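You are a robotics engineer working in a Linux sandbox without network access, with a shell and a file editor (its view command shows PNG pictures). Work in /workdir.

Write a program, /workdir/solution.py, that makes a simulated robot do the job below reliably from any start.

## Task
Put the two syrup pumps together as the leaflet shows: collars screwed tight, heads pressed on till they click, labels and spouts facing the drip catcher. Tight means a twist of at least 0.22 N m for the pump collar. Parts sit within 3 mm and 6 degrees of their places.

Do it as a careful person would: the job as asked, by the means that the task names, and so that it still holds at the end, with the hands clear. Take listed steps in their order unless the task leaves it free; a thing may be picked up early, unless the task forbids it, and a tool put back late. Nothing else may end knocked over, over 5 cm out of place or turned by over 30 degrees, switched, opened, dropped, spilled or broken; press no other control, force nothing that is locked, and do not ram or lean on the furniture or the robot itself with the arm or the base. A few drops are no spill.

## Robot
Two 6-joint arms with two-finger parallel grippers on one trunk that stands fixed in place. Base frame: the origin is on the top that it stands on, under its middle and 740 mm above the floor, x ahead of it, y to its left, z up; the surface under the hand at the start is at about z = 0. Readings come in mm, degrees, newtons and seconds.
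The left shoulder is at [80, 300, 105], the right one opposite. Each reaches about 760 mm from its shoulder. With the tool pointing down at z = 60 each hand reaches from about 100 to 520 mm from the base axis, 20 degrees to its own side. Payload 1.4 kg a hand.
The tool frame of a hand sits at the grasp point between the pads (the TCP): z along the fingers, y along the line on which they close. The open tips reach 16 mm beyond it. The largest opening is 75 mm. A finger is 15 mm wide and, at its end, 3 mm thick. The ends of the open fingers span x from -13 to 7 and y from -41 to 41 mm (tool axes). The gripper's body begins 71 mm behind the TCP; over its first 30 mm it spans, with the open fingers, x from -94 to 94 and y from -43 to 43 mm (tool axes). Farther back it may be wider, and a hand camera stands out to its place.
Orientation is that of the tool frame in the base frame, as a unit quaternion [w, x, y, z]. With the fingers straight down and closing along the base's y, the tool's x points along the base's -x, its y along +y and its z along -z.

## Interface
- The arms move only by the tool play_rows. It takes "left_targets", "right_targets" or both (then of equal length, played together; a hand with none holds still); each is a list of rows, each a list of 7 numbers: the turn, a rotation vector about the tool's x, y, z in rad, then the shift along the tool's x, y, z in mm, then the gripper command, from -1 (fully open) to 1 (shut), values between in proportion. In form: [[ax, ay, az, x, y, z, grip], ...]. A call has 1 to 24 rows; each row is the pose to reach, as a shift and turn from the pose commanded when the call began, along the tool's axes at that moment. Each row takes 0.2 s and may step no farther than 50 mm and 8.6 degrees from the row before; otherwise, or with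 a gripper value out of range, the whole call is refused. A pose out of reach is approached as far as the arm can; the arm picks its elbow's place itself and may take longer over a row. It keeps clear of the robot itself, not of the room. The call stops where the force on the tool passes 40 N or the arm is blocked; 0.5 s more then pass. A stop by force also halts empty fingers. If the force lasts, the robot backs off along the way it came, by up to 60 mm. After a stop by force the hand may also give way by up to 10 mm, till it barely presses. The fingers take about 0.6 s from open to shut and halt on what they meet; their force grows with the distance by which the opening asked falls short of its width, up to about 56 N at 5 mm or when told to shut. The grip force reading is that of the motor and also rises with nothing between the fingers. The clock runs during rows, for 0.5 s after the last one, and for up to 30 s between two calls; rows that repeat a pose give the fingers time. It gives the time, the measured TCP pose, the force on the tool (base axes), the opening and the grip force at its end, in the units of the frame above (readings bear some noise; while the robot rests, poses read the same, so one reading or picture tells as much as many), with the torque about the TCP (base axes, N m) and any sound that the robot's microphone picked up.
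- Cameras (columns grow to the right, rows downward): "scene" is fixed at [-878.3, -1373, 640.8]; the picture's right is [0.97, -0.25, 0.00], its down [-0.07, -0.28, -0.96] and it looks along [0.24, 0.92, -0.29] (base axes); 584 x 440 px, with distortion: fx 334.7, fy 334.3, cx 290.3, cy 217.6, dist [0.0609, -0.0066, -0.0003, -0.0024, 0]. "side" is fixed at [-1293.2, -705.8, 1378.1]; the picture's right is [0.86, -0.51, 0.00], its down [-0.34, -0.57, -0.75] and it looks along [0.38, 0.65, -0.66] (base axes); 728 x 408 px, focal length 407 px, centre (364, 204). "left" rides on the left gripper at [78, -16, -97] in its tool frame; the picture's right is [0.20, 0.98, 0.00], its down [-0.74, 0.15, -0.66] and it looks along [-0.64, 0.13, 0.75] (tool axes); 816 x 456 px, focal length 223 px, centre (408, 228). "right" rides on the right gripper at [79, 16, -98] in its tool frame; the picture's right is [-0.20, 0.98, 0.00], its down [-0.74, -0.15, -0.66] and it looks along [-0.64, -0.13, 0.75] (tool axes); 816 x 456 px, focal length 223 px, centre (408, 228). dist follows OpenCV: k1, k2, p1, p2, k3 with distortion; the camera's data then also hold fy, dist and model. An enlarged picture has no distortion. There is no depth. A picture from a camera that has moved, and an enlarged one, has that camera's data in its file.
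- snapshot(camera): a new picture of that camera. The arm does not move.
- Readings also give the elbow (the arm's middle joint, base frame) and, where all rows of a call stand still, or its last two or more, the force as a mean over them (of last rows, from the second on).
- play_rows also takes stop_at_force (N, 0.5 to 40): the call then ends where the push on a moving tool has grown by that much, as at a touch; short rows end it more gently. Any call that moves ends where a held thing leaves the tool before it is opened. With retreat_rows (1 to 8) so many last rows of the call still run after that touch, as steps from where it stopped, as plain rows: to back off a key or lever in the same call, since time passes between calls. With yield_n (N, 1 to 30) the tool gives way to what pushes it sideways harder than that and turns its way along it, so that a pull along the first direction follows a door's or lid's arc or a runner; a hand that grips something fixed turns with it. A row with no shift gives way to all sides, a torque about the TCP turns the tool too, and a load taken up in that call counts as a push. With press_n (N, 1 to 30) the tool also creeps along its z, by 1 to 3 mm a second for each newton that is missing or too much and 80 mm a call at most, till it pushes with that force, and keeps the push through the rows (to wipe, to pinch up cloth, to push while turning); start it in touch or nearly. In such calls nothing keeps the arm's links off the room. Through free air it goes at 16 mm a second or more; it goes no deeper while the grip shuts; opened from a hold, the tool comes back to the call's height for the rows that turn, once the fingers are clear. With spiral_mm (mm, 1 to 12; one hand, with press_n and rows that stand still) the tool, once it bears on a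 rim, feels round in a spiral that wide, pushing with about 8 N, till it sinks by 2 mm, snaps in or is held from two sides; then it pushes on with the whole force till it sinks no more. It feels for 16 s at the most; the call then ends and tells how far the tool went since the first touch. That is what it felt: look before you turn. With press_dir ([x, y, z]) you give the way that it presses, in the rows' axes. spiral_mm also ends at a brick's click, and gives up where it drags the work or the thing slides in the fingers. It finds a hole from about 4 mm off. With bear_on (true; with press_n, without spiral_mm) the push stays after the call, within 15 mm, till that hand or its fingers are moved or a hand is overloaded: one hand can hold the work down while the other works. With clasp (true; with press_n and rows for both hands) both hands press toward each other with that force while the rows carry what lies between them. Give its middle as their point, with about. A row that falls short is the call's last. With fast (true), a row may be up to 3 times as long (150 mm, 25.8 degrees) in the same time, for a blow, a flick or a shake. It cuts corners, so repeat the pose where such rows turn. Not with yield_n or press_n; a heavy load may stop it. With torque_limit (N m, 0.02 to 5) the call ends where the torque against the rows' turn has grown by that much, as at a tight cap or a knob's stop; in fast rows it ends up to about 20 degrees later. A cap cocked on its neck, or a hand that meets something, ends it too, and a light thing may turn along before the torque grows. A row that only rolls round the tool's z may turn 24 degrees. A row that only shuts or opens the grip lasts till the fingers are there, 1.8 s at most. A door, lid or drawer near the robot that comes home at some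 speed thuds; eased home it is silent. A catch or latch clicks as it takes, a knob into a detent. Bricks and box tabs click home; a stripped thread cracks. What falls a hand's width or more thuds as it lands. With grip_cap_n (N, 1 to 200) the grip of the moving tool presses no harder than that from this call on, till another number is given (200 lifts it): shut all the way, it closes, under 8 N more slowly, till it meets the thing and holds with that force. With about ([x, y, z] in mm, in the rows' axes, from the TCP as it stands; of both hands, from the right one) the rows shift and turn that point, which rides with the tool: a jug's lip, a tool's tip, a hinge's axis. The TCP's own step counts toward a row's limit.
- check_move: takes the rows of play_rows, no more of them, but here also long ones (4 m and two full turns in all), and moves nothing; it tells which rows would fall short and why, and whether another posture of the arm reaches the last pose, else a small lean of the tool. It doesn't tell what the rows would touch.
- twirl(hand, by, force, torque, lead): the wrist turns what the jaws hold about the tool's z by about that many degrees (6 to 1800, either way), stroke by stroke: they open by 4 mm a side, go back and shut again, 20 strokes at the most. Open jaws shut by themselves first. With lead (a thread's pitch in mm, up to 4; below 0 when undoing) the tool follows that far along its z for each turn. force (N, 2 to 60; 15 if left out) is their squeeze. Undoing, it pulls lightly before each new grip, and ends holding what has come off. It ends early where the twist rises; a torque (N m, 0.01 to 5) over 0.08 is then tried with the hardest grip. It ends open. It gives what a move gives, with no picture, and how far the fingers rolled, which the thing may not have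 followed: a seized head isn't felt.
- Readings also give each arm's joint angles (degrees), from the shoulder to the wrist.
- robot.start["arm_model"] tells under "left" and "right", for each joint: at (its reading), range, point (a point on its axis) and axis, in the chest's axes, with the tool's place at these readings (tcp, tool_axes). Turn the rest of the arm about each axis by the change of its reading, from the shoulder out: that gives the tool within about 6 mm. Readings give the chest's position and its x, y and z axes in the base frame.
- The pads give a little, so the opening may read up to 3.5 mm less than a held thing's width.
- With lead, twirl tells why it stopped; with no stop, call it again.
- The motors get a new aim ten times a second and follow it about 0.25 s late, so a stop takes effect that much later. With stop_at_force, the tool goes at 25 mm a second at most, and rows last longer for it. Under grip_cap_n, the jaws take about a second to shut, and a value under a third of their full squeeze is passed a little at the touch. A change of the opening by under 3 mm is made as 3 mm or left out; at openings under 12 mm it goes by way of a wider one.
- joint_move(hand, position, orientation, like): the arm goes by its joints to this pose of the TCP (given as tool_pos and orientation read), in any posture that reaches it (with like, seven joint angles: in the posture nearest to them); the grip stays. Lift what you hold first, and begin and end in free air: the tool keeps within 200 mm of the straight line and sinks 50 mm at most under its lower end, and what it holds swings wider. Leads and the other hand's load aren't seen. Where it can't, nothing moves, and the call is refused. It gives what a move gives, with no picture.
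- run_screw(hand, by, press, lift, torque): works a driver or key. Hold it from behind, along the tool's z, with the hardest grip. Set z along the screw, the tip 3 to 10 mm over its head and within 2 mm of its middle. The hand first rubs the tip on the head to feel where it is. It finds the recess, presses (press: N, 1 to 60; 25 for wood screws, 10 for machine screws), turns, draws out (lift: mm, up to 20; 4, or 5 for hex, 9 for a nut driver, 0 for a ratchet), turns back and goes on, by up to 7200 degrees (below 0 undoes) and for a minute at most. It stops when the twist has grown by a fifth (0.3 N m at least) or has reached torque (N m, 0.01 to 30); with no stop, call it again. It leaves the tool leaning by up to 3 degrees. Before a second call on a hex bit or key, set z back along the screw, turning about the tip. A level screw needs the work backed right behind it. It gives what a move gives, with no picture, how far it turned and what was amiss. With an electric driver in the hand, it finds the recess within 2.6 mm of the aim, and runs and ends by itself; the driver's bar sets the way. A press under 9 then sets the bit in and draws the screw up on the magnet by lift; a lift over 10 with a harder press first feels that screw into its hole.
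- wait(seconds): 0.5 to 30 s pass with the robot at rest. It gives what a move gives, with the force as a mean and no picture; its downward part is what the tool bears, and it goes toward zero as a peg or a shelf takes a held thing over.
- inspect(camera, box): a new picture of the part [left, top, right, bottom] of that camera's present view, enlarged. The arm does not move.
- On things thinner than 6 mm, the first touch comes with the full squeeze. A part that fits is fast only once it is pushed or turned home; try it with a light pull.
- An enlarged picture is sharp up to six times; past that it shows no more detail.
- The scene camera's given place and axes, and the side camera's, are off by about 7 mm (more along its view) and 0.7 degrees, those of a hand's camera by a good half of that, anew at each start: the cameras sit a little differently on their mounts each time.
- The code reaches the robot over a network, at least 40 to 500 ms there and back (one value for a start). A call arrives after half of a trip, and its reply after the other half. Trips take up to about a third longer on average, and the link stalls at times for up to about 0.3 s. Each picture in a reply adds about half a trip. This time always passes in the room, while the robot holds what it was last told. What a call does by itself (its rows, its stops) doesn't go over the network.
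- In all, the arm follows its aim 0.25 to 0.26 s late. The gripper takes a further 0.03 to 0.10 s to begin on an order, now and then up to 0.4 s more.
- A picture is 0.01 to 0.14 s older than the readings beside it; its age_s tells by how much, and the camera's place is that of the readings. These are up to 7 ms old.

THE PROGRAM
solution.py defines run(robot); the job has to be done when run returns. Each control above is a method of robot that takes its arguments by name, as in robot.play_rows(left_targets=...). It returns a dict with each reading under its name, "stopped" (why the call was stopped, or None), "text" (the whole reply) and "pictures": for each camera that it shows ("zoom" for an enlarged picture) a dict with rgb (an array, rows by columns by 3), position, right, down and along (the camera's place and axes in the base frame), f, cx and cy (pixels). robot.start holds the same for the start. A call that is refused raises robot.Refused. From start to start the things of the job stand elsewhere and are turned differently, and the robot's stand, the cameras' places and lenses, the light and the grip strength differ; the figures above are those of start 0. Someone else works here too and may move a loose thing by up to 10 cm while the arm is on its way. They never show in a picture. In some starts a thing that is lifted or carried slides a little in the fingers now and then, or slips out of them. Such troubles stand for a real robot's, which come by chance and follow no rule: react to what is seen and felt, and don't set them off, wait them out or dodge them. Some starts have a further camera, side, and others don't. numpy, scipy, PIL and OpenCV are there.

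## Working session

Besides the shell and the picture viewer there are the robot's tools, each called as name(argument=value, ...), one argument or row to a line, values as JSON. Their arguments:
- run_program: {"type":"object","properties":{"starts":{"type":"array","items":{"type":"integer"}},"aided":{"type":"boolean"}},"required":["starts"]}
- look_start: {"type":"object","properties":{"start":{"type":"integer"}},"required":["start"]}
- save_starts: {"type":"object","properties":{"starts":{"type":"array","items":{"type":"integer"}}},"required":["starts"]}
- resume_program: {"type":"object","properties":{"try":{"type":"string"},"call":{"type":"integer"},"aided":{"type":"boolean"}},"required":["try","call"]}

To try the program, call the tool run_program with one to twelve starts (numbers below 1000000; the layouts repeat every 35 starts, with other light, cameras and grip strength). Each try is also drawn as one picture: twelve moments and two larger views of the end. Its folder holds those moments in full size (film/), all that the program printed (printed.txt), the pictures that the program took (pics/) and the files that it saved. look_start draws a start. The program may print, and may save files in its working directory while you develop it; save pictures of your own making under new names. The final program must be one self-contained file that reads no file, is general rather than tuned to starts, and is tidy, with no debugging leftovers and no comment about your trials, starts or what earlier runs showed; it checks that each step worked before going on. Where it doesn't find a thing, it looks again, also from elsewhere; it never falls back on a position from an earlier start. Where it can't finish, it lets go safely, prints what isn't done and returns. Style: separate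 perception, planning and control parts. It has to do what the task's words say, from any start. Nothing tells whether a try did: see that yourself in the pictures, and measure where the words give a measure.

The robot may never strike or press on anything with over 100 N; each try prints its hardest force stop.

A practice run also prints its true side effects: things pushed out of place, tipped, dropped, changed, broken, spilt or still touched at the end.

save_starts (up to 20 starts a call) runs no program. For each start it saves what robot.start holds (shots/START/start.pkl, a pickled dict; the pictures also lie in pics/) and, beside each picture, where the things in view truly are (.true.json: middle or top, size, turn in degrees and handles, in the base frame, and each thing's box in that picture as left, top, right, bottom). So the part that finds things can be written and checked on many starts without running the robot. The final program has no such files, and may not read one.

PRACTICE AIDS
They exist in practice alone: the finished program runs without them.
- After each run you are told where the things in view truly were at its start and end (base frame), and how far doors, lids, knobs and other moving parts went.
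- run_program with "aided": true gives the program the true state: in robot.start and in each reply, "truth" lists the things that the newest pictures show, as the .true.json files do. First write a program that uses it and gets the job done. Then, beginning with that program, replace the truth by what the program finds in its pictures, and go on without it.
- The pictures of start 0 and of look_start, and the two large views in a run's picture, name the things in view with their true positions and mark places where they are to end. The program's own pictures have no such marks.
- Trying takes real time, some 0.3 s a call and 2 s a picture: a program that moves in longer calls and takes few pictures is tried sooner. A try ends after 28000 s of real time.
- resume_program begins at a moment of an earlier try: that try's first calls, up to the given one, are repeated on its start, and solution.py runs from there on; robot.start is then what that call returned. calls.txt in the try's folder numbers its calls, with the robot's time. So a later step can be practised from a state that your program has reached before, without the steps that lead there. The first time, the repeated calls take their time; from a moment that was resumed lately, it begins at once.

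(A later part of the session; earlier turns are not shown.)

```bash
cd /workdir && sed -n 2621,3083p solution.py
```

```text
    if not planner.can_reach(goal):
        raise Setback(f"no hand can get the {thing.kind} into its place")
    for _ in range(8):
        move = planner.next_move(goal, shunned)
        if move is None:
            break
        shunned.append(move)
        if planner.can_carry(move):
            return move
    return None


def bring(rig, thing, goal, shunned):
    """Brings a thing over its place in the assembly; returns the arm and the pose that the thing is to have."""
    for _ in range(6):
        if thing.is_standing_jar and not thing.label_known:
            rig.read_label(thing)
        move = choose_move(rig, thing, goal, shunned)
        if move is None:
            push_free(rig, thing)
            continue
        arm = take(rig, thing, move)
        lift(rig, arm)
        draw_in(rig, arm)
        if move.onward:
            arm, move = hand_over(rig, arm, move), move.onward
        if move.place.final:
            return arm, carry(rig, arm, goal)
        set_down(rig, arm, move.place)
        shunned.pop()
    raise Setback(f"there is no good grasp to fit the {thing.kind} with")


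# ======================================================================================
# Control: fitting, screwing and pressing
# ======================================================================================

THREAD_PITCH, COLLAR_TIGHT, HEAD_HOME = 4.0, 123.8, 176.5
TIGHT_TWIST, TWIST_DOUBT = 0.22, 0.1


@dataclass(frozen=True)
class Fitting:
    """How a part goes down onto its seat; heights are those of the part's foot in the seat's frame.

    It first meets the seat at entry, is let go at release and comes to rest at rest. It counts as in
    when it has come within slack of release. Its point at the height guide has to be steered best,
    toward the top of the last of the parts in over.
    """
    entry: float
    release: float
    rest: float
    slack: float
    over: tuple = ()
    guide: float = 0.0
    spare: float = SPARE_OPENING
    clicks: bool = False

    def place(self, seat):
        return Place(seat @ shift(z=self.rest), self.release - self.rest, self.entry + 14 - self.rest, True, self.spare)


def trial_offsets(toward):
    """Sideways offsets to try in turn, first along the camera's line of sight, where pictures tell least."""
    ahead = unit(toward * (1, 1, 0))
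    steps = [(0, 0), (0, 0), (2.2, 0), (-2.2, 0), (4.4, 0), (-4.4, 0), (0, 1.8), (0, -1.8)]
    return [along * ahead + across * np.cross(UP, ahead) for along, across in steps]


def find_stand(rig, arm, stand):
    """Measures the stand below the held part; where that hides it, the hand steps aside for the picture."""
    fits = [rig.measure(arm, stand, 2.0)]
    start, aside = arm.tool, unit(np.cross(UP, stand.middle - arm.eye))
    for offset in (aside * side * way + UP * rise for way, rise in ((65, 10), (90, 40)) for side in (1, -1)):
        space, way = rig.space(arm), blend(start, moved(start, offset), np.linspace(0.2, 1, 5))
        room = min(space.clearance(arm.joints[None])[0] - 1, 6)
        if not fits[-1].shown and space.clearance(space.postures(way)).min() > room:
            arm.line(way[-1])
            fits.append(rig.measure(arm, stand, 2.0))
            arm.line(start)
    if not fits[-1].shown and any(fit.telling for fit in fits):
        raise Mislaid(stand, "the stand isn't where it was")


def press_home(arm, seat):
    """Presses the held head straight down, harder and harder; tells whether it clicked."""
    tool, point = seat @ inverse(arm.load), apply(arm.load, (0, 0, 10))
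    for force in range(4, 37, 2):
        if arm.clicked:
            arm.line(seat @ shift(z=HEAD_HOME) @ inverse(arm.load), 6.0)
            break
        arm.through(arm.level_with(tool)[None], 6.0, (0, 0, -force), point)
    return arm.clicked


def sink(arm, seat, fitting):
    """Lowers the held part from above its seat, wiggling it where it sticks; tells whether it went in."""
    thing, guide = arm.held, apply(arm.load, (0, 0, fitting.guide))
    foot = fitting.release - 3 * (fitting.release == fitting.rest)
    tool = seat @ shift(z=foot) @ inverse(arm.load)
    left, before = arm.lower(tool, steered=fitting.entry + 1 - foot, point=guide), np.inf
    while thing.pose[2, 3] - seat[2, 3] > fitting.release + fitting.slack:
        if before - left < 2.5:
            return False
        arm.wiggle()
        left, before = arm.lower(tool, 4.5, point=guide), left
    return True


def insert(rig, arm, goal, locate_seat, fitting):
    """Brings the held part onto the seat that locate_seat measures; returns the seat, turned as the goal is."""
    thing = arm.held
    for offset in trial_offsets(thing.middle - arm.eye):
        for gap in (12.0, 7.0):
            rig.measure_held(arm)
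            seat = moved(upright(*locate_seat(arm)[:3, 3], yaw_of(goal)), offset)
            arm.settle(seat @ shift(z=fitting.entry + gap) @ inverse(arm.load), 0.8, apply(arm.load, (0, 0, fitting.guide)))
        arm.clicked = False
        if sink(arm, seat, fitting) and (not fitting.clicks or press_home(arm, seat)):
            return seat
        arm.relax()
        arm.line(seat @ shift(z=fitting.entry + 13 + 12 * fitting.clicks) @ inverse(arm.load), 6.0)
    raise Setback(f"the {thing.kind} doesn't go in")


def is_tight(rises):
    """Whether the torque has risen well beyond the twist asked for, or stays beyond it because something slips."""
    return np.mean(rises[-2:]) > TIGHT_TWIST + 2 * TWIST_DOUBT or min(rises[-6:]) > TIGHT_TWIST + TWIST_DOUBT / 2


def turn_collar(arm, first, axis, angle, free_angle, twists):
    """One clockwise stroke from a tool pose; returns the angle turned and whether the collar has got tight.

    Beyond free_angle it goes in small steps and presses harder, which keeps the stand from turning along.
    twists gathers the torques, whose median is the running friction.
    """
    turned, rises = 0.0, [0.0]
    while turned < angle and not is_tight(rises):
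        step, push = (9, 3) if turned < free_angle and rises[-1] < 0.1 else (3 if rises[-1] < 0.2 else 1.5, 8)
        turned = min(turned + step, angle)
        arm.through(spun(first, axis, -turned)[None], force=(0, 0, -push))
        rises.append(arm.twist - min(np.median(twists[-40:]), 0.2))
        twists.append(arm.twist)
    return turned, is_tight(rises)


def screw(rig, collar, jar, shunned):
    """Turns a collar clockwise, stroke by stroke, till the torque rises as at the end of its thread."""
    plan = best_stroke(rig.models, rig.scene.obstacles(collar), collar, shunned)
    if plan is None:
        raise Setback("there is no room to turn the collar")
    (move, angle), twists = plan, [0.08] * 3
    shunned.append(move)
    arm = approach(rig, collar, move)
    rig.measure(arm, jar, 1.5)
    for _ in range(int(1100 / angle) + 1):
        first, axis = plumb(collar.pose) @ move.grasp.pose, collar.pose[:3, 3]
        grip(arm, collar, first, move.grasp.hold)
        free_angle = (axis[2] - jar.pose[2, 3] - COLLAR_TIGHT - 1.5) / THREAD_PITCH * 360
        turned, tight = turn_collar(arm, first, axis, angle, free_angle, twists)
        release(arm)
        if tight:
            return rig.withdraw(arm)
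        arm.through(np.array([spun(first, axis, -back) for back in np.linspace(turned, 0, 12)]), 16.0)
        rig.measure(arm, collar, 1.5, 2.0, 1.0)
    raise Setback("the collar doesn't get tight")


# ======================================================================================
# The job
# ======================================================================================

ATTEMPTS = 9
FITTINGS = {
    "jar": Fitting(entry=40, release=0, rest=0, slack=5),
    "barrel": Fitting(entry=134, release=35, rest=16.3, slack=12, over=("jar",), guide=60),
    "spring": Fitting(entry=149, release=137, rest=81.3, slack=5, over=("jar", "barrel"), spare=10),
    "plunger": Fitting(entry=149, release=114.2, rest=114.2, slack=12, over=("jar", "barrel")),
    "collar": Fitting(entry=189, release=129, rest=129, slack=5, over=("jar", "barrel", "plunger"), guide=27),
    "head": Fitting(entry=189, release=185, rest=185, slack=3, over=("jar", "collar", "plunger"), clicks=True),
}


@dataclass
class Pump:
    """One pump: its jar's kind, that jar's socket on the stand, and the parts fitted so far with their heights."""
    jar: str
    socket: np.ndarray
    parts: dict = field(default_factory=dict)
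    heights: dict = field(default_factory=dict)
    clicked: bool = False

    def kind(self, role):
        return self.jar if role == "jar" else role

    def add(self, role, thing, seat, height):
        thing.pose, thing.fitted = seat @ shift(z=height), True
        self.parts[role], self.heights[role] = thing, height

    def remove(self, role):
        self.parts.pop(role).fitted = False


class Job:
    """The steps of the leaflet. Each one can be taken up again after a setback, and ends with a check."""

    def __init__(self, robot):
        self.rig = Rig(robot)
        self.scene, self.shunned, self.attempt = self.rig.scene, [], 0
        self.pumps = [Pump(jar, shift(x, SOCKET_Y, STAND_FLOOR)) for jar, x in zip(JARS, (-SOCKET_X, SOCKET_X))]

    def steps(self):
        steps = [("look over the table", self.rig.survey), ("put the drip catcher in its tray", self.fit_catcher)]
        for role, pump in itertools.product(FITTINGS, self.pumps):
            steps.append((f"fit the {pump.kind(role)}" + f" of the {pump.jar}" * (role != "jar"), partial(self.fit, pump, role)))
            if role == "collar":
                steps.append((f"tighten the collar of the {pump.jar}", partial(self.tighten, pump)))
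        steps += [(f"set the head of the {pump.jar} right", partial(self.set_head, pump)) for pump in self.pumps]
        return steps + [("take the hands clear", self.park)]

    def run(self):
        steps = self.steps()
        while steps and self.persist(steps[0][1]):
            steps.pop(0)
        if steps:
            self.persist(self.park)
            print("Not done: " + "; ".join(name for name, _ in steps) + ".")
        else:
            print("Both pumps are assembled.")

    def persist(self, step):
        """Tries a step till it works, and sets things in order after each setback; tells whether it worked."""
        self.shunned, mislaid = [], []
        for attempt in range(ATTEMPTS):
            self.attempt = attempt
            try:
                if attempt:
                    self.free_hands()
                if attempt == ATTEMPTS - 3:
                    self.rig.search_everywhere(2)
                while mislaid:
                    self.rig.search_around(mislaid.pop())
                step()
                return True
            except Setback as setback:
                print(f"Setback: {setback}.")
                if isinstance(setback, Mislaid):
                    mislaid.append(setback.thing)
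        return False

    def free_hands(self):
        for arm in sorted(self.rig.arms.values(), key=lambda arm: arm.held is not None):
            if arm.held and not arm.held.fitted:
                put_aside(self.rig, self.rig.free_arm(arm.hand))
            elif arm.grip > 0:
                release(arm)
            self.rig.withdraw(arm)

    def park(self):
        self.free_hands()
        for arm in self.rig.arms.values():
            self.rig.park(arm)

    def loose(self, kind):
        """The things of a kind that aren't fitted yet; the table is searched again if none is known."""
        for searched in range(2):
            things = [thing for thing in self.scene.of(kind) if not thing.fitted]
            if things:
                return things
            if not searched:
                self.rig.search_everywhere(4)
        raise Setback(f"no {kind} can be found")

    @property
    def stand(self):
        return self.loose("stand")[0]

    def fit_catcher(self):
        """Lays the catcher on the tray's rim, where the fingers have room, and pushes it till it drops in."""
        stand, catcher = self.stand, self.loose("catcher")[0]
        for _ in range(5):
            local = inverse(stand.pose @ IN_TRAY) @ catcher.pose
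            (x, y, z), askew = local[:3, 3], abs(wrap(yaw_of(local), 180))
            if abs(x) < 3 and abs(y) < 4 and z < 2.3 and askew < 3:
                catcher.fitted = True
                return
            if abs(x) > 65 or not -30 < y < 6 or askew > 12 or lean_of(local) > 25:
                self.lay_catcher(stand, catcher)
            else:
                self.push_catcher(stand, catcher, x, y, z)
                self.find_catcher(stand, catcher)
        raise Setback("the catcher doesn't drop into its tray")

    def push_catcher(self, stand, catcher, x, y, z):
        """Moves the catcher toward its place, from which it is x, y, z off: by its front if there is room, else by its top."""
        on_top = IN_TRAY @ shift(x, y - 5, z + BAR_TOP + 3)
        in_front = shift(x, TRAY_Y + y + catcher.shape.low[1] - SHOVE_GAP, TRAY_RIM + 3)
        if abs(x) > 2.5 and y > -5:
            return shove(self.rig, catcher, stand, on_top @ pose(turn(2, 90 * np.sign(x))), abs(x), press=4.0)
        try:
            shove(self.rig, catcher, stand, in_front, abs(y) + SHOVE_GAP - 5)
        except Unreachable:
            shove(self.rig, catcher, stand, on_top, abs(y), press=4.0)

    def find_catcher(self, stand, catcher):
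        """Measures the catcher, in the tray or still on its rim, from far enough in front for both its ends to show."""
        guesses, best = (IN_TRAY, inverse(stand.pose) @ catcher.pose), Fit(catcher.pose, 0.0, 0)
        for azimuth in (-90, -45, -135):
            arm = self.rig.look_at(apply(stand.pose, (0, TRAY_Y, 35)), self.scene.others(stand, catcher), distance=240.0,
                                   facing=stand.pose[:3, :3] @ turn(2, azimuth)[:, 0], elevations=(45, 80))
            if arm:
                find_stand(self.rig, arm, stand)
            for guess in guesses if arm else ():
                catcher.pose = stand.pose @ guess
                best = max(best, self.rig.measure(arm, catcher, 4.0, 2.0, 2.5), key=lambda fit: (fit.shown, fit.support))
            catcher.pose = best.pose
            if best.shown and best.support > GRILLE_SUPPORT:
                return
        if not best.shown:
            raise Mislaid(catcher, "the catcher isn't in its tray")

    def lay_catcher(self, stand, catcher):
        arm, goal = bring(self.rig, catcher, Place(plumb(stand.pose @ ON_RIM), final=True, spare=9), self.shunned)
        on_rim = inverse(plumb(stand.pose)) @ goal
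        for gap in (20, 10):
            self.rig.measure_held(arm)
            find_stand(self.rig, arm, stand)
            goal = plumb(stand.pose) @ on_rim
            arm.settle(moved(goal, UP * gap) @ inverse(arm.load))
        arm.lower(moved(goal, UP * -3) @ inverse(arm.load), 1.5, steered=5)
        release(arm, 9)
        catcher.pose = goal
        self.rig.withdraw(arm)

    def seat(self, pump):
        """The frame at the foot of a pump, as far as it is known."""
        socket = self.stand.pose @ pump.socket
        return upright(*(pump.parts["jar"].pose if pump.parts else socket)[:3, 3], yaw_of(socket))

    def locate(self, pump, roles, arm):
        """The frame at the foot of a pump, with its axis through the top of the last of some parts as an arm sees it."""
        if not roles:
            find_stand(self.rig, arm, self.stand)
        seat, spread, fits = self.seat(pump), 2.0, []
        for role in roles:
            part, height = pump.parts[role], pump.heights[role]
            part.pose = upright(*seat[:2, 3], seat[2, 3] + height, yaw_of(part.pose))
            fits.append(self.rig.measure(arm, part, spread, 2.0, 0.7))
            if fits[-1].shown:
                top = apply(part.pose, UP * part.shape.high[2])
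                seat, spread = upright(*top - UP * (part.shape.high[2] + height), yaw_of(seat)), 0.7
        if any(fit.telling for fit in fits) and not any(fit.clear for fit in fits):
            raise Mislaid(self.stand, f"the {pump.jar} isn't where it was")
        return seat

    def fit(self, pump, role):
        in_doubt = role in pump.parts
        if not in_doubt:
            self.place(pump, role)
        self.check(pump, role, in_doubt)

    def place(self, pump, role):
        """Fetches a part and puts it onto its seat. One that slips right over its seat may have fallen into it."""
        fitting, seat = FITTINGS[role], self.seat(pump)
        things = sorted(self.loose(pump.kind(role)), key=lambda thing: norm(thing.middle - seat[:3, 3]))
        thing = things[self.attempt // 3 % len(things)]
        arm, goal = bring(self.rig, thing, fitting.place(seat), self.shunned)
        try:
            seat = insert(self.rig, arm, goal, partial(self.locate, pump, fitting.over), fitting)
        except Mislaid as setback:
            if setback.thing is thing:
                pump.add(role, thing, seat, fitting.rest)
            raise
        pump.clicked = fitting.clicks
        release(arm, fitting.spare)
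        pump.add(role, thing, seat, HEAD_HOME if pump.clicked else fitting.rest)
        self.rig.withdraw(arm)

    def check(self, pump, role, in_doubt):
        """Makes sure that a part rests on its seat; one that doesn't counts as loose again."""
        thing, fitting, seat = pump.parts[role], FITTINGS[role], self.seat(pump)
        if role == "spring":
            return self.check_spring(pump, in_doubt)
        fit = self.rig.confirm(thing, 1.5, 3.0, 1.5)
        error = difference(thing.pose, seat @ shift(z=pump.heights[role]))
        if not fit.shown and (in_doubt or fit.refuted):
            pump.remove(role)
            raise Mislaid(thing, f"the {thing.kind} isn't on its seat")
        if norm(error[3:5]) > 6 or error[5] > max(fitting.slack, 5) and role != "head":
            pump.remove(role)
            raise Setback(f"the {thing.kind} hasn't gone all the way in")
        if role == "jar":
            self.check_label(pump)

    def check_spring(self, pump, in_doubt):
        """Looks down the barrel's bore for the spring."""
        barrel, spring = pump.parts["barrel"], pump.parts["spring"]
        for _ in range(3):
            arm = self.rig.look_at(apply(self.seat(pump), UP * 152), [], distance=130.0, elevations=(84, 90))
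            if arm:
                self.locate(pump, ("barrel",), arm)
                in_doubt = bore_is_empty(barrel, self.rig.close_up(arm, barrel.points, 10.0))
            if not in_doubt:
                return
        pump.remove("spring")
        raise Mislaid(spring, "the spring isn't in its barrel")

    def check_label(self, pump):
        jar = pump.parts["jar"]
        jar.label_known = False
        self.rig.read_label(jar)
        if abs(wrap(yaw_of(jar.pose) - yaw_of(self.stand.pose))) > 45:
            pump.remove("jar")
            raise Setback(f"the label of the {jar.kind} doesn't face the catcher")

    def tighten(self, pump):
        collar, jar = pump.parts["collar"], pump.parts["jar"]
        screw(self.rig, collar, jar, self.shunned)
        self.rig.confirm(collar, 1.0, 3.0, 1.0)
        self.rig.confirm(jar, 1.5)
        pump.heights["collar"] = collar.pose[2, 3] - jar.pose[2, 3]
        if abs(wrap(yaw_of(jar.pose) - yaw_of(self.stand.pose))) > 3.5:
            self.follow_stand(pump)
        if pump.heights["collar"] > COLLAR_TIGHT + 2:
            raise Setback("the collar binds before the end of its thread")

    def follow_stand(self, pump):
        """Measures the stand anew from the front, after it has turned along with a pump's jar."""
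        stand, measured = self.stand, [(part, part.pose) for part in pump.parts.values()]
        self.scene.move(stand, plumb(pump.parts["jar"].pose) @ inverse(pump.socket))
        arm = self.rig.look_at(apply(stand.pose, (0, TRAY_Y, 40)), self.scene.of("leaflet"),
                               facing=-stand.pose[:3, 1], distance=200.0)
        if arm:
            self.rig.measure(arm, stand)
        for part, frame in measured:
            part.pose = frame

    def set_head(self, pump):
        """Sees to it that a head has clicked and that its spout points at the catcher."""
        head = pump.parts["head"]
        for _ in range(3):
            if not self.rig.confirm(head, 1.5, 3.0, 1.0).shown:
                raise Mislaid(head, "the head isn't where it was")
            seat = upright(*head.pose[:2, 3], self.seat(pump)[2, 3], yaw_of(self.stand.pose))
            if pump.clicked and abs(wrap(yaw_of(head.pose) - yaw_of(seat))) < 3:
                return
            move = Planner(self.scene, self.rig.models, head).nudge(upright(*head.pose[:3, 3], yaw_of(seat)), self.shunned)
            if move is None:
                raise Setback("there is no room to take hold of the head")
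            self.shunned.append(move)
            arm = take(self.rig, head, move)
            self.rig.measure_held(arm)
            arm.settle(upright(*head.pose[:3, 3], yaw_of(seat)) @ inverse(arm.load), 0.6)
            if not pump.clicked:
                arm.clicked = False
                pump.clicked = press_home(arm, seat)
            release(arm)
            self.rig.withdraw(arm)
        raise Setback("the head doesn't click and face the catcher")


def run(robot):
    Job(robot).run()
```

```bash
cd /workdir && cp solution.py old/final_043.py && rm -rf old/src_043 && cp -r src old/src_043 && md5sum solution.py old/final_043.py && df -h /workdir | tail -1
```

```text
8e4785cd38ed9c5efe5458e282bbb09d  solution.py
8e4785cd38ed9c5efe5458e282bbb09d  old/final_043.py
/dev/vda        252G   25G   57G  31% /
```

run_program(
  starts=[25,26,27,28,29,30,31,32,33,34],
  aided=false,
)

```text
start 25: the program ran to its end; ended at 1678 s after 1233 calls; force stops 0; side effects: none; picture: runs/044_start25/film.png
truly, at the start (base frame, mm): syrup stand middle [409.0, 395.0, 24.0], turned -78.0 degrees; drip catcher middle [205.0, 383.0, 9.0], turned 11.0 degrees; brown sugar jar middle [448.0, 602.0, 67.0], turned 22.0 degrees; pump barrel middle [356.0, 585.0, 11.0], turned 164.0 degrees; pump spring middle [207.0, 629.0, 15.0], turned -87.0 degrees; pump plunger middle [295.0, 602.0, 46.0], turned -90.0 degrees; honey jar middle [395.0, 212.0, 67.0], turned -8.0 degrees; pump barrel middle [81.0, 134.0, 11.0], turned 64.0 degrees; pump spring middle [537.0, 318.0, 15.0], turned 109.0 degrees; pump plunger middle [289.0, 161.0, 46.0], turned -87.0 degrees; pump collar middle [426.0, 703.0, 16.0], turned -60.0 degrees; pump head middle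 [160.0, 481.0, 14.0], turned 119.0 degrees; pump collar middle [390.0, 80.0, 16.0], turned 143.0 degrees; pump head middle [308.0, 53.0, 22.0], turned 14.0 degrees; parts drainer middle [295.0, 630.0, 24.0], turned -90.0 degrees; lacquer rice box middle [375.0, -435.0, 25.0], turned -90.0 degrees
truly, at the end (base frame, mm): syrup stand middle [409.0, 395.0, 24.0], turned -79.0 degrees; drip catcher middle [380.0, 388.0, 17.0], turned -79.0 degrees; brown sugar jar middle [429.0, 446.0, 75.0], turned -80.0 degrees; pump barrel middle [429.0, 446.0, 90.0], turned 135.0 degrees; honey jar middle [448.0, 356.0, 75.0], turned -80.0 degrees; pump barrel middle [447.0, 356.0, 90.0], turned 139.0 degrees; pump plunger middle [447.0, 356.0, 159.0], turned -23.0 degrees; pump collar middle [429.0, 446.0, 146.0], turned 143.0 degrees; pump collar middle [448.0, 356.0, 146.0], turned -42.0 degrees; pump head middle [426.0, 352.0, 199.0], turned -79.0 degrees
Setback: the head isn't where it was.
Both pumps are assembled.

start 26: the program ran to its end; ended at 1962 s after 1286 calls; force stops 0; side effects: none; picture: runs/044_start26/film.png
truly, at the start (base frame, mm): syrup stand middle [405.0, -16.0, 24.0], turned -88.0 degrees; drip catcher middle [187.0, 44.0, 9.0], turned -157.0 degrees; brown sugar jar middle [388.0, 147.0, 67.0], turned -177.0 degrees; pump barrel middle [381.0, 233.0, 12.0], turned -62.0 degrees; pump spring middle [385.0, 341.0, 15.0], turned 53.0 degrees; honey jar middle [518.0, -202.0, 67.0], turned 1.0 degrees; pump barrel middle [192.0, -179.0, 11.0], turned -179.0 degrees; pump spring middle [522.0, -95.0, 15.0], turned -93.0 degrees; pump plunger middle [319.0, -266.0, 46.0], turned -95.0 degrees; pump collar middle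 [174.0, 249.0, 16.0], turned 78.0 degrees; pump head middle [283.0, 398.0, 14.0], turned -93.0 degrees; pump collar middle [422.0, -158.0, 16.0], turned 63.0 degrees; pump head middle [263.0, -111.0, 14.0], turned -29.0 degrees; parts drainer middle [317.0, -294.0, 24.0], turned -95.0 degrees; parts drainer middle [295.0, 230.0, 24.0], turned -90.0 degrees; leaflet middle [593.0, 179.0, 133.0], turned -89.0 degrees
truly, at the end (base frame, mm): syrup stand middle [405.0, -16.0, 24.0], turned -88.0 degrees; drip catcher middle [376.0, -16.0, 17.0], turned -88.0 degrees; brown sugar jar middle [434.0, 30.0, 75.0], turned -89.0 degrees; pump barrel middle [434.0, 30.0, 90.0], turned 146.0 degrees; honey jar middle [436.0, -61.0, 75.0], turned -89.0 degrees; pump barrel middle [437.0, -61.0, 90.0], turned 139.0 degrees; pump spring middle [434.0, 30.0, 107.0], turned 165.0 degrees; pump plunger middle [436.0, -61.0, 159.0], turned -47.0 degrees; pump collar middle [436.0, -61.0, 146.0], turned -176.0 degrees; pump head middle [414.0, -62.0, 198.0], turned -88.0 degrees; pump collar middle [434.0, 30.0, 146.0], turned -80.0 degrees; pump head middle [441.0, 52.0, 199.0], turned 162.0 degrees; short divider middle [209.0, -550.0, 24.0], turned -90.0 degrees; short divider middle [245.0, -550.0, 24.0], turned -90.0 degrees; long divider middle [281.0, -550.0, 24.0], turned -90.0 degrees
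Setback: the head didn't stay where it was put.
Both pumps are assembled.

start 27: the program ran to its end; ended at 1751 s after 1254 calls; force stops 0; side effects: none; picture: runs/044_start27/film.png
truly, at the start (base frame, mm): syrup stand middle [396.0, 103.0, 24.0], turned -85.0 degrees; drip catcher middle [152.0, 43.0, 9.0], turned -88.0 degrees; brown sugar jar middle [552.0, -11.0, 67.0], turned 68.0 degrees; pump barrel middle [391.0, 478.0, 11.0], turned -77.0 degrees; pump plunger middle [309.0, 297.0, 46.0], turned -95.0 degrees; honey jar middle [89.0, -82.0, 67.0], turned -1.0 degrees; pump barrel middle [238.0, 62.0, 11.0], turned -139.0 degrees; pump collar middle [214.0, 460.0, 16.0], turned 131.0 degrees; pump head middle [185.0, 259.0, 14.0], turned -100.0 degrees; pump collar middle [447.0, -234.0, 16.0], turned -69.0 degrees; pump head middle [597.0, -100.0, 14.0], turned -42.0 degrees; parts drainer middle [312.0, 325.0, 24.0], turned -95.0 degrees; rice box cover middle [413.0, -450.0, 18.0], turned -90.0 degrees; parts drainer middle [299.0, -166.0, 24.0], turned -87.0 degrees; leaflet middle [601.0, 286.0, 133.0], turned -92.0 degrees; long divider middle [281.0, -450.0, 24.0], turned -90.0 degrees
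truly, at the end (base frame, mm): syrup stand middle [397.0, 103.0, 24.0], turned -85.0 degrees; drip catcher middle [366.0, 100.0, 17.0], turned -85.0 degrees; brown sugar jar middle [422.0, 151.0, 75.0], turned -86.0 degrees; pump barrel middle [431.0, 60.0, 90.0], turned 9.0 degrees; pump spring middle [422.0, 150.0, 107.0], turned -110.0 degrees; pump plunger middle [422.0, 151.0, 159.0], turned -59.0 degrees; honey jar middle [431.0, 60.0, 75.0], turned -86.0 degrees; pump barrel middle [423.0, 151.0, 90.0], turned 91.0 degrees; pump plunger middle [430.0, 60.0, 159.0], turned -98.0 degrees; pump collar middle [422.0, 151.0, 146.0], turned 179.0 degrees; pump head middle [400.0, 149.0, 198.0], turned -84.0 degrees; pump collar middle [431.0, 60.0, 146.0], turned 142.0 degrees; pump head middle [408.0, 58.0, 199.0], turned -85.0 degrees; short divider middle [209.0, -450.0, 24.0], turned -90.0 degrees; short divider middle [245.0, -450.0, 24.0], turned -90.0 degrees; long divider middle [281.0, -450.0, 24.0], turned -90.0 degrees
Setback: the collar isn't where it was.
Both pumps are assembled.

start 28: the program ran to its end; ended at 2108 s after 1250 calls; force stops 0; side effects: none; picture: runs/044_start28/film.png
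truly, at the start (base frame, mm): syrup stand middle [394.0, -44.0, 24.0], turned -87.0 degrees; drip catcher middle [166.0, -100.0, 9.0], turned 86.0 degrees; brown sugar jar middle [411.0, 151.0, 67.0], turned 120.0 degrees; pump barrel middle [220.0, 245.0, 15.0], turned 71.0 degrees; honey jar middle [202.0, 139.0, 67.0], turned -12.0 degrees; pump barrel middle [352.0, -272.0, 15.0], turned -29.0 degrees; pump spring middle [522.0, -403.0, 15.0], turned 9.0 degrees; pump plunger middle [301.0, -261.0, 46.0], turned -93.0 degrees; pump collar middle [431.0, 281.0, 16.0], turned 28.0 degrees; pump head middle [206.0, 388.0, 14.0], turned -39.0 degrees; pump collar middle [552.0, -122.0, 16.0], turned 80.0 degrees; pump head middle [150.0, -287.0, 14.0], turned 168.0 degrees; parts drainer middle [299.0, -289.0, 24.0], turned -93.0 degrees; parts drainer middle [295.0, 230.0, 24.0], turned -90.0 degrees; leaflet middle [597.0, 143.0, 133.0], turned -95.0 degrees; rice box cover middle [413.0, -550.0, 18.0], turned -90.0 degrees
truly, at the end (base frame, mm): syrup stand middle [395.0, -44.0, 24.0], turned -87.0 degrees; drip catcher middle [363.0, -46.0, 17.0], turned 93.0 degrees; brown sugar jar middle [422.0, 4.0, 75.0], turned -89.0 degrees; pump barrel middle [427.0, -88.0, 90.0], turned 57.0 degrees; pump plunger middle [422.0, 4.0, 159.0], turned -131.0 degrees; honey jar middle [427.0, -88.0, 75.0], turned -89.0 degrees; pump barrel middle [422.0, 4.0, 90.0], turned -173.0 degrees; pump spring middle [427.0, -87.0, 107.0], turned 30.0 degrees; pump plunger middle [427.0, -88.0, 159.0], turned -52.0 degrees; pump collar middle [427.0, -88.0, 146.0], turned -151.0 degrees; pump head middle [405.0, -89.0, 198.0], turned -87.0 degrees; pump collar middle [422.0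, 4.0, 146.0], turned -161.0 degrees; pump head middle [400.0, 2.0, 198.0], turned -87.0 degrees; short divider middle [209.0, -550.0, 24.0], turned -90.0 degrees; short divider middle [245.0, -550.0, 24.0], turned -90.0 degrees; long divider middle [281.0, -550.0, 24.0], turned -90.0 degrees
Both pumps are assembled.

start 29: the program ran to its end; ended at 2152 s after 1252 calls; force stops 0; side effects: none; picture: runs/044_start29/film.png
truly, at the start (base frame, mm): syrup stand middle [422.0, 200.0, 24.0], turned -91.0 degrees; drip catcher middle [189.0, 171.0, 9.0], turned -154.0 degrees; brown sugar jar middle [166.0, 426.0, 67.0], turned -157.0 degrees; pump barrel middle [417.0, 614.0, 11.0], turned -133.0 degrees; pump plunger middle [286.0, 448.0, 46.0], turned -91.0 degrees; honey jar middle [496.0, -49.0, 67.0], turned -62.0 degrees; pump barrel middle [259.0, 70.0, 11.0], turned 90.0 degrees; pump spring middle [465.0, -190.0, 15.0], turned 91.0 degrees; pump collar middle [202.0, 305.0, 16.0], turned -17.0 degrees; pump head middle [396.0, 388.0, 14.0], turned -133.0 degrees; pump collar middle [390.0, -60.0, 16.0], turned -94.0 degrees; rice box cover middle [413.0, -350.0, 18.0], turned -90.0 degrees; long divider middle [281.0, -350.0, 24.0], turned -90.0 degrees; divider stand middle [245.0, -350.0, 9.0], turned -90.0 degrees; short divider middle [209.0, -350.0, 24.0], turned -90.0 degrees; leaflet middle [608.0, 390.0, 133.0], turned -91.0 degrees
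truly, at the end (base frame, mm): syrup stand middle [422.0, 200.0, 24.0], turned -91.0 degrees; drip catcher middle [392.0, 201.0, 17.0], turned 89.0 degrees; brown sugar jar middle [453.0, 245.0, 75.0], turned -92.0 degrees; pump barrel middle [451.0, 154.0, 90.0], turned -180.0 degrees; honey jar middle [451.0, 154.0, 75.0], turned -92.0 degrees; pump barrel middle [453.0, 246.0, 90.0], turned 43.0 degrees; pump plunger middle [451.0, 153.0, 159.0], turned -122.0 degrees; pump collar middle [453.0, 245.0, 146.0], turned -3.0 degrees; pump head middle [431.0, 246.0, 198.0], turned -91.0 degrees; pump collar middle [451.0, 154.0, 146.0], turned -7.0 degrees; pump head middle [429.0, 154.0, 198.0], turned -92.0 degrees; parts drainer middle [286.0, 476.0, 24.0], turned -91.0 degrees; short divider middle [245.0, -350.0, 24.0], turned -90.0 degrees; short divider middle [209.0, -350.0, 24.0], turned -90.0 degrees; long divider middle [281.0, -350.0, 24.0], turned -90.0 degrees
Setback: the collar isn't where it was.
Both pumps are assembled.

start 30: the program ran to its end; ended at 1813 s after 1164 calls; force stops 0; side effects: none; picture: runs/044_start30/film.png
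truly, at the start (base frame, mm): syrup stand middle [400.0, -20.0, 24.0], turned -90.0 degrees; drip catcher middle [222.0, -19.0, 9.0], turned -8.0 degrees; brown sugar jar middle [452.0, 189.0, 67.0], turned -89.0 degrees; pump spring middle [399.0, 115.0, 15.0], turned -24.0 degrees; honey jar middle [531.0, -144.0, 67.0], turned -129.0 degrees; pump barrel middle [503.0, -308.0, 11.0], turned 155.0 degrees; pump plunger middle [292.0, -255.0, 46.0], turned -90.0 degrees; pump collar middle [447.0, 339.0, 16.0], turned 60.0 degrees; pump head middle [361.0, 242.0, 14.0], turned -149.0 degrees; pump collar middle [376.0, -176.0, 16.0], turned -85.0 degrees; parts drainer middle [292.0, -283.0, 24.0], turned -90.0 degrees; parts drainer middle [295.0, 230.0, 24.0], turned -90.0 degrees; leaflet middle [605.0, 164.0, 133.0], turned -92.0 degrees; rice box cover middle [413.0, -550.0, 18.0], turned -90.0 degrees; long divider middle [281.0, -550.0, 24.0], turned -90.0 degrees; short divider middle [245.0, -550.0, 24.0], turned -90.0 degrees
truly, at the end (base frame, mm): syrup stand middle [400.0, -20.0, 24.0], turned -90.0 degrees; drip catcher middle [369.0, -21.0, 17.0], turned 90.0 degrees; brown sugar jar middle [430.0, 26.0, 75.0], turned -92.0 degrees; honey jar middle [430.0, -66.0, 75.0], turned -91.0 degrees; pump barrel middle [430.0, -67.0, 90.0], turned -177.0 degrees; pump plunger middle [430.0, -67.0, 159.0], turned -17.0 degrees; pump collar middle [430.0, -66.0, 146.0], turned 95.0 degrees; pump head middle [408.0, 25.0, 198.0], turned -90.0 degrees; pump collar middle [430.0, 26.0, 146.0], turned 69.0 degrees; pump head middle [407.0, -67.0, 198.0], turned -90.0 degrees; short divider middle [245.0, -550.0, 24.0], turned -90.0 degrees; short divider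 middle [209.0, -550.0, 24.0], turned -90.0 degrees; long divider middle [281.0, -550.0, 24.0], turned -90.0 degrees; divider stand middle [245.0, -550.0, 9.0], turned -90.0 degrees
Setback: the barrel slipped out of the fingers.
Setback: the collar isn't where it was.
Both pumps are assembled.

start 31: the program ran to its end; ended at 1480 s after 1106 calls; force stops 0; side effects: none; picture: runs/044_start31/film.png
truly, at the start (base frame, mm): syrup stand middle [399.0, 80.0, 24.0], turned -89.0 degrees; drip catcher middle [212.0, 74.0, 9.0], turned -14.0 degrees; brown sugar jar middle [434.0, 273.0, 67.0], turned 44.0 degrees; pump barrel middle [181.0, 186.0, 11.0], turned 90.0 degrees; pump plunger middle [295.0, 302.0, 46.0], turned -90.0 degrees; honey jar middle [524.0, -13.0, 67.0], turned -116.0 degrees; pump barrel middle [145.0, -31.0, 11.0], turned 153.0 degrees; pump spring middle [496.0, -159.0, 15.0], turned -60.0 degrees; pump collar middle [201.0, 351.0, 16.0], turned -107.0 degrees; pump head middle [448.0, -75.0, 14.0], turned 179.0 degrees; pump collar middle [209.0, -211.0, 16.0], turned -84.0 degrees; pump head middle [220.0, -62.0, 14.0], turned -142.0 degrees; parts drainer middle [295.0, 330.0, 24.0], turned -90.0 degrees; rice box cover middle [413.0, -450.0, 18.0], turned -90.0 degrees; parts drainer middle [314.0, -150.0, 24.0], turned -93.0 degrees; leaflet middle [606.0, 276.0, 133.0], turned -89.0 degrees
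truly, at the end (base frame, mm): syrup stand middle [399.0, 80.0, 24.0], turned -89.0 degrees; drip catcher middle [369.0, 81.0, 17.0], turned -90.0 degrees; brown sugar jar middle [428.0, 127.0, 75.0], turned -91.0 degrees; pump barrel middle [429.0, 127.0, 90.0], turned 54.0 degrees; honey jar middle [429.0, 35.0, 75.0], turned -91.0 degrees; pump barrel middle [430.0, 35.0, 90.0], turned 88.0 degrees; pump spring middle [429.0, 127.0, 107.0], turned 13.0 degrees; pump plunger middle [430.0, 35.0, 159.0], turned -159.0 degrees; pump collar middle [428.0, 127.0, 146.0], turned -48.0 degrees; pump head middle [407.0, 127.0, 198.0], turned -89.0 degrees; pump collar middle [429.0, 35.0, 146.0], turned 47.0 degrees; pump head middle [408.0, 35.0, 199.0], turned -90.0 degrees; short divider middle [209.0, -450.0, 24.0], turned -90.0 degrees; short divider middle [245.0, -450.0, 24.0], turned -90.0 degrees; long divider middle [281.0, -450.0, 24.0], turned -90.0 degrees; divider stand middle [245.0, -450.0, 9.0], turned -90.0 degrees
Both pumps are assembled.

start 32: the program ran to its end; ended at 2515 s after 1616 calls; force stops 0; side effects: none; picture: runs/044_start32/film.png
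truly, at the start (base frame, mm): syrup stand middle [367.0, 202.0, 24.0], turned -81.0 degrees; drip catcher middle [245.0, 180.0, 9.0], turned -90.0 degrees; brown sugar jar middle [554.0, 120.0, 67.0], turned 72.0 degrees; pump barrel middle [418.0, 567.0, 11.0], turned 66.0 degrees; pump spring middle [214.0, 358.0, 15.0], turned 104.0 degrees; pump plunger middle [295.0, 402.0, 46.0], turned -90.0 degrees; honey jar middle [529.0, 1.0, 67.0], turned 26.0 degrees; pump barrel middle [391.0, 7.0, 11.0], turned -45.0 degrees; pump spring middle [195.0, -138.0, 15.0], turned -119.0 degrees; pump plunger middle [309.0, -72.0, 46.0], turned -87.0 degrees; pump collar middle [334.0, 590.0, 16.0], turned -4.0 degrees; pump head middle [186.0, 420.0, 14.0], turned -138.0 degrees; pump collar middle [177.0, 191.0, 16.0], turned -96.0 degrees; pump head middle [251.0, 50.0, 14.0], turned 108.0 degrees; rice box cover middle [413.0, -350.0, 18.0], turned -90.0 degrees; long divider middle [281.0, -350.0, 24.0], turned -90.0 degrees
truly, at the end (base frame, mm): syrup stand middle [367.0, 202.0, 24.0], turned -81.0 degrees; drip catcher middle [338.0, 197.0, 17.0], turned -81.0 degrees; brown sugar jar middle [390.0, 252.0, 75.0], turned -82.0 degrees; pump barrel middle [404.0, 162.0, 90.0], turned 68.0 degrees; honey jar middle [405.0, 161.0, 75.0], turned -82.0 degrees; pump barrel middle [389.0, 253.0, 90.0], turned -14.0 degrees; pump spring middle [404.0, 161.0, 107.0], turned -21.0 degrees; pump plunger middle [404.0, 161.0, 159.0], turned 17.0 degrees; pump collar middle [405.0, 161.0, 146.0], turned 39.0 degrees; pump head middle [382.0, 158.0, 198.0], turned -80.0 degrees; pump collar middle [390.0, 252.0, 146.0], turned 114.0 degrees; pump head middle [367.0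, 249.0, 198.0], turned -81.0 degrees; short divider middle [245.0, -350.0, 24.0], turned -90.0 degrees; short divider middle [209.0, -350.0, 24.0], turned -90.0 degrees; long divider middle [281.0, -350.0, 24.0], turned -90.0 degrees
Setback: no barrel can be found.
Setback: no barrel can be found.
Setback: no barrel can be found.
Setback: no barrel can be found.
Setback: no barrel can be found.
Setback: no barrel can be found.
Setback: the collar isn't where it was.
Both pumps are assembled.

start 33: the program ran to its end; ended at 1880 s after 1190 calls; force stops 0; side effects: none; picture: runs/044_start33/film.png
truly, at the start (base frame, mm): syrup stand middle [417.0, 7.0, 24.0], turned -95.0 degrees; drip catcher middle [198.0, -82.0, 9.0], turned -171.0 degrees; brown sugar jar middle [96.0, 117.0, 67.0], turned -161.0 degrees; pump barrel middle [237.0, 35.0, 11.0], turned -103.0 degrees; pump spring middle [408.0, 332.0, 15.0], turned -177.0 degrees; pump plunger middle [295.0, 202.0, 46.0], turned -90.0 degrees; honey jar middle [568.0, -102.0, 67.0], turned 24.0 degrees; pump barrel middle [521.0, -297.0, 11.0], turned 178.0 degrees; pump spring middle [158.0, -218.0, 15.0], turned -155.0 degrees; pump plunger middle [270.0, -224.0, 46.0], turned -102.0 degrees; pump collar middle [391.0, 176.0, 16.0], turned 1.0 degrees; pump head middle [303.0, 245.0, 22.0], turned -92.0 degrees; pump collar middle [368.0, -149.0, 16.0], turned -161.0 degrees; pump head middle [364.0, -360.0, 14.0], turned -46.0 degrees; parts drainer middle [295.0, 230.0, 24.0], turned -90.0 degrees; parts drainer middle [264.0, -251.0, 24.0], turned -102.0 degrees
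truly, at the end (base frame, mm): syrup stand middle [417.0, 7.0, 24.0], turned -96.0 degrees; drip catcher middle [388.0, 10.0, 17.0], turned -96.0 degrees; brown sugar jar middle [452.0, 50.0, 75.0], turned -97.0 degrees; pump barrel middle [452.0, 51.0, 90.0], turned 150.0 degrees; honey jar middle [443.0, -41.0, 75.0], turned -97.0 degrees; pump barrel middle [443.0, -41.0, 90.0], turned 140.0 degrees; pump plunger middle [443.0, -41.0, 159.0], turned 180.0 degrees; pump collar middle [452.0, 50.0, 146.0], turned -157.0 degrees; pump head middle [429.0, 53.0, 198.0], turned -96.0 degrees; pump collar middle [443.0, -41.0, 146.0], turned 64.0 degrees; pump head middle [421.0, -39.0, 199.0], turned -96.0 degrees; short divider middle [245.0, -550.0, 24.0], turned -90.0 degrees; short divider middle [209.0, -550.0, 24.0], turned -90.0 degrees; long divider middle [281.0, -550.0, 24.0], turned -90.0 degrees; divider stand middle [245.0, -550.0, 9.0], turned -90.0 degrees
Both pumps are assembled.

start 34: the program ran to its end; ended at 2045 s after 1231 calls; force stops 0; side effects: none; picture: runs/044_start34/film.png
truly, at the start (base frame, mm): syrup stand middle [380.0, 96.0, 24.0], turned 83.0 degrees; drip catcher middle [249.0, 79.0, 9.0], turned 89.0 degrees; brown sugar jar middle [423.0, 305.0, 67.0], turned -13.0 degrees; pump barrel middle [379.0, 414.0, 11.0], turned 119.0 degrees; pump spring middle [361.0, 288.0, 15.0], turned -138.0 degrees; pump plunger middle [283.0, 334.0, 46.0], turned -93.0 degrees; honey jar middle [572.0, -131.0, 67.0], turned -30.0 degrees; pump barrel middle [433.0, -164.0, 11.0], turned -132.0 degrees; pump plunger middle [308.0, -142.0, 46.0], turned -95.0 degrees; pump collar middle [179.0, 224.0,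 16.0], turned 60.0 degrees; pump head middle [125.0, -26.0, 14.0], turned -60.0 degrees; pump collar middle [402.0, -57.0, 16.0], turned 35.0 degrees; pump head middle [145.0, -169.0, 14.0], turned 103.0 degrees; parts drainer middle [284.0, 362.0, 24.0], turned -93.0 degrees; rice box cover middle [413.0, -450.0, 18.0], turned -90.0 degrees; parts drainer middle [305.0, -170.0, 24.0], turned -95.0 degrees
truly, at the end (base frame, mm): syrup stand middle [378.0, 161.0, 24.0], turned 83.0 degrees; drip catcher middle [409.0, 158.0, 17.0], turned 83.0 degrees; brown sugar jar middle [342.0, 119.0, 75.0], turned 81.0 degrees; pump barrel middle [354.0, 210.0, 90.0], turned 75.0 degrees; pump spring middle [343.0, 118.0, 107.0], turned -177.0 degrees; pump plunger middle [343.0, 119.0, 159.0], turned -173.0 degrees; honey jar middle [354.0, 210.0, 75.0], turned 81.0 degrees; pump barrel middle [343.0, 119.0, 90.0], turned 126.0 degrees; pump plunger middle [354.0, 210.0, 159.0], turned -1.0 degrees; pump collar middle [354.0, 210.0, 146.0], turned 101.0 degrees; pump head middle [366.0, 116.0, 198.0], turned 82.0 degrees; pump collar middle [342.0, 119.0, 146.0], turned 127.0 degrees; pump head middle [376.0, 207.0, 198.0], turned 82.0 degrees; short divider middle [245.0, -450.0, 24.0], turned -90.0 degrees; short divider middle [209.0, -450.0, 24.0], turned -90.0 degrees; long divider middle [281.0, -450.0, 24.0], turned -90.0 degrees
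Setback: the catcher slipped out of the fingers.
Both pumps are assembled.
```

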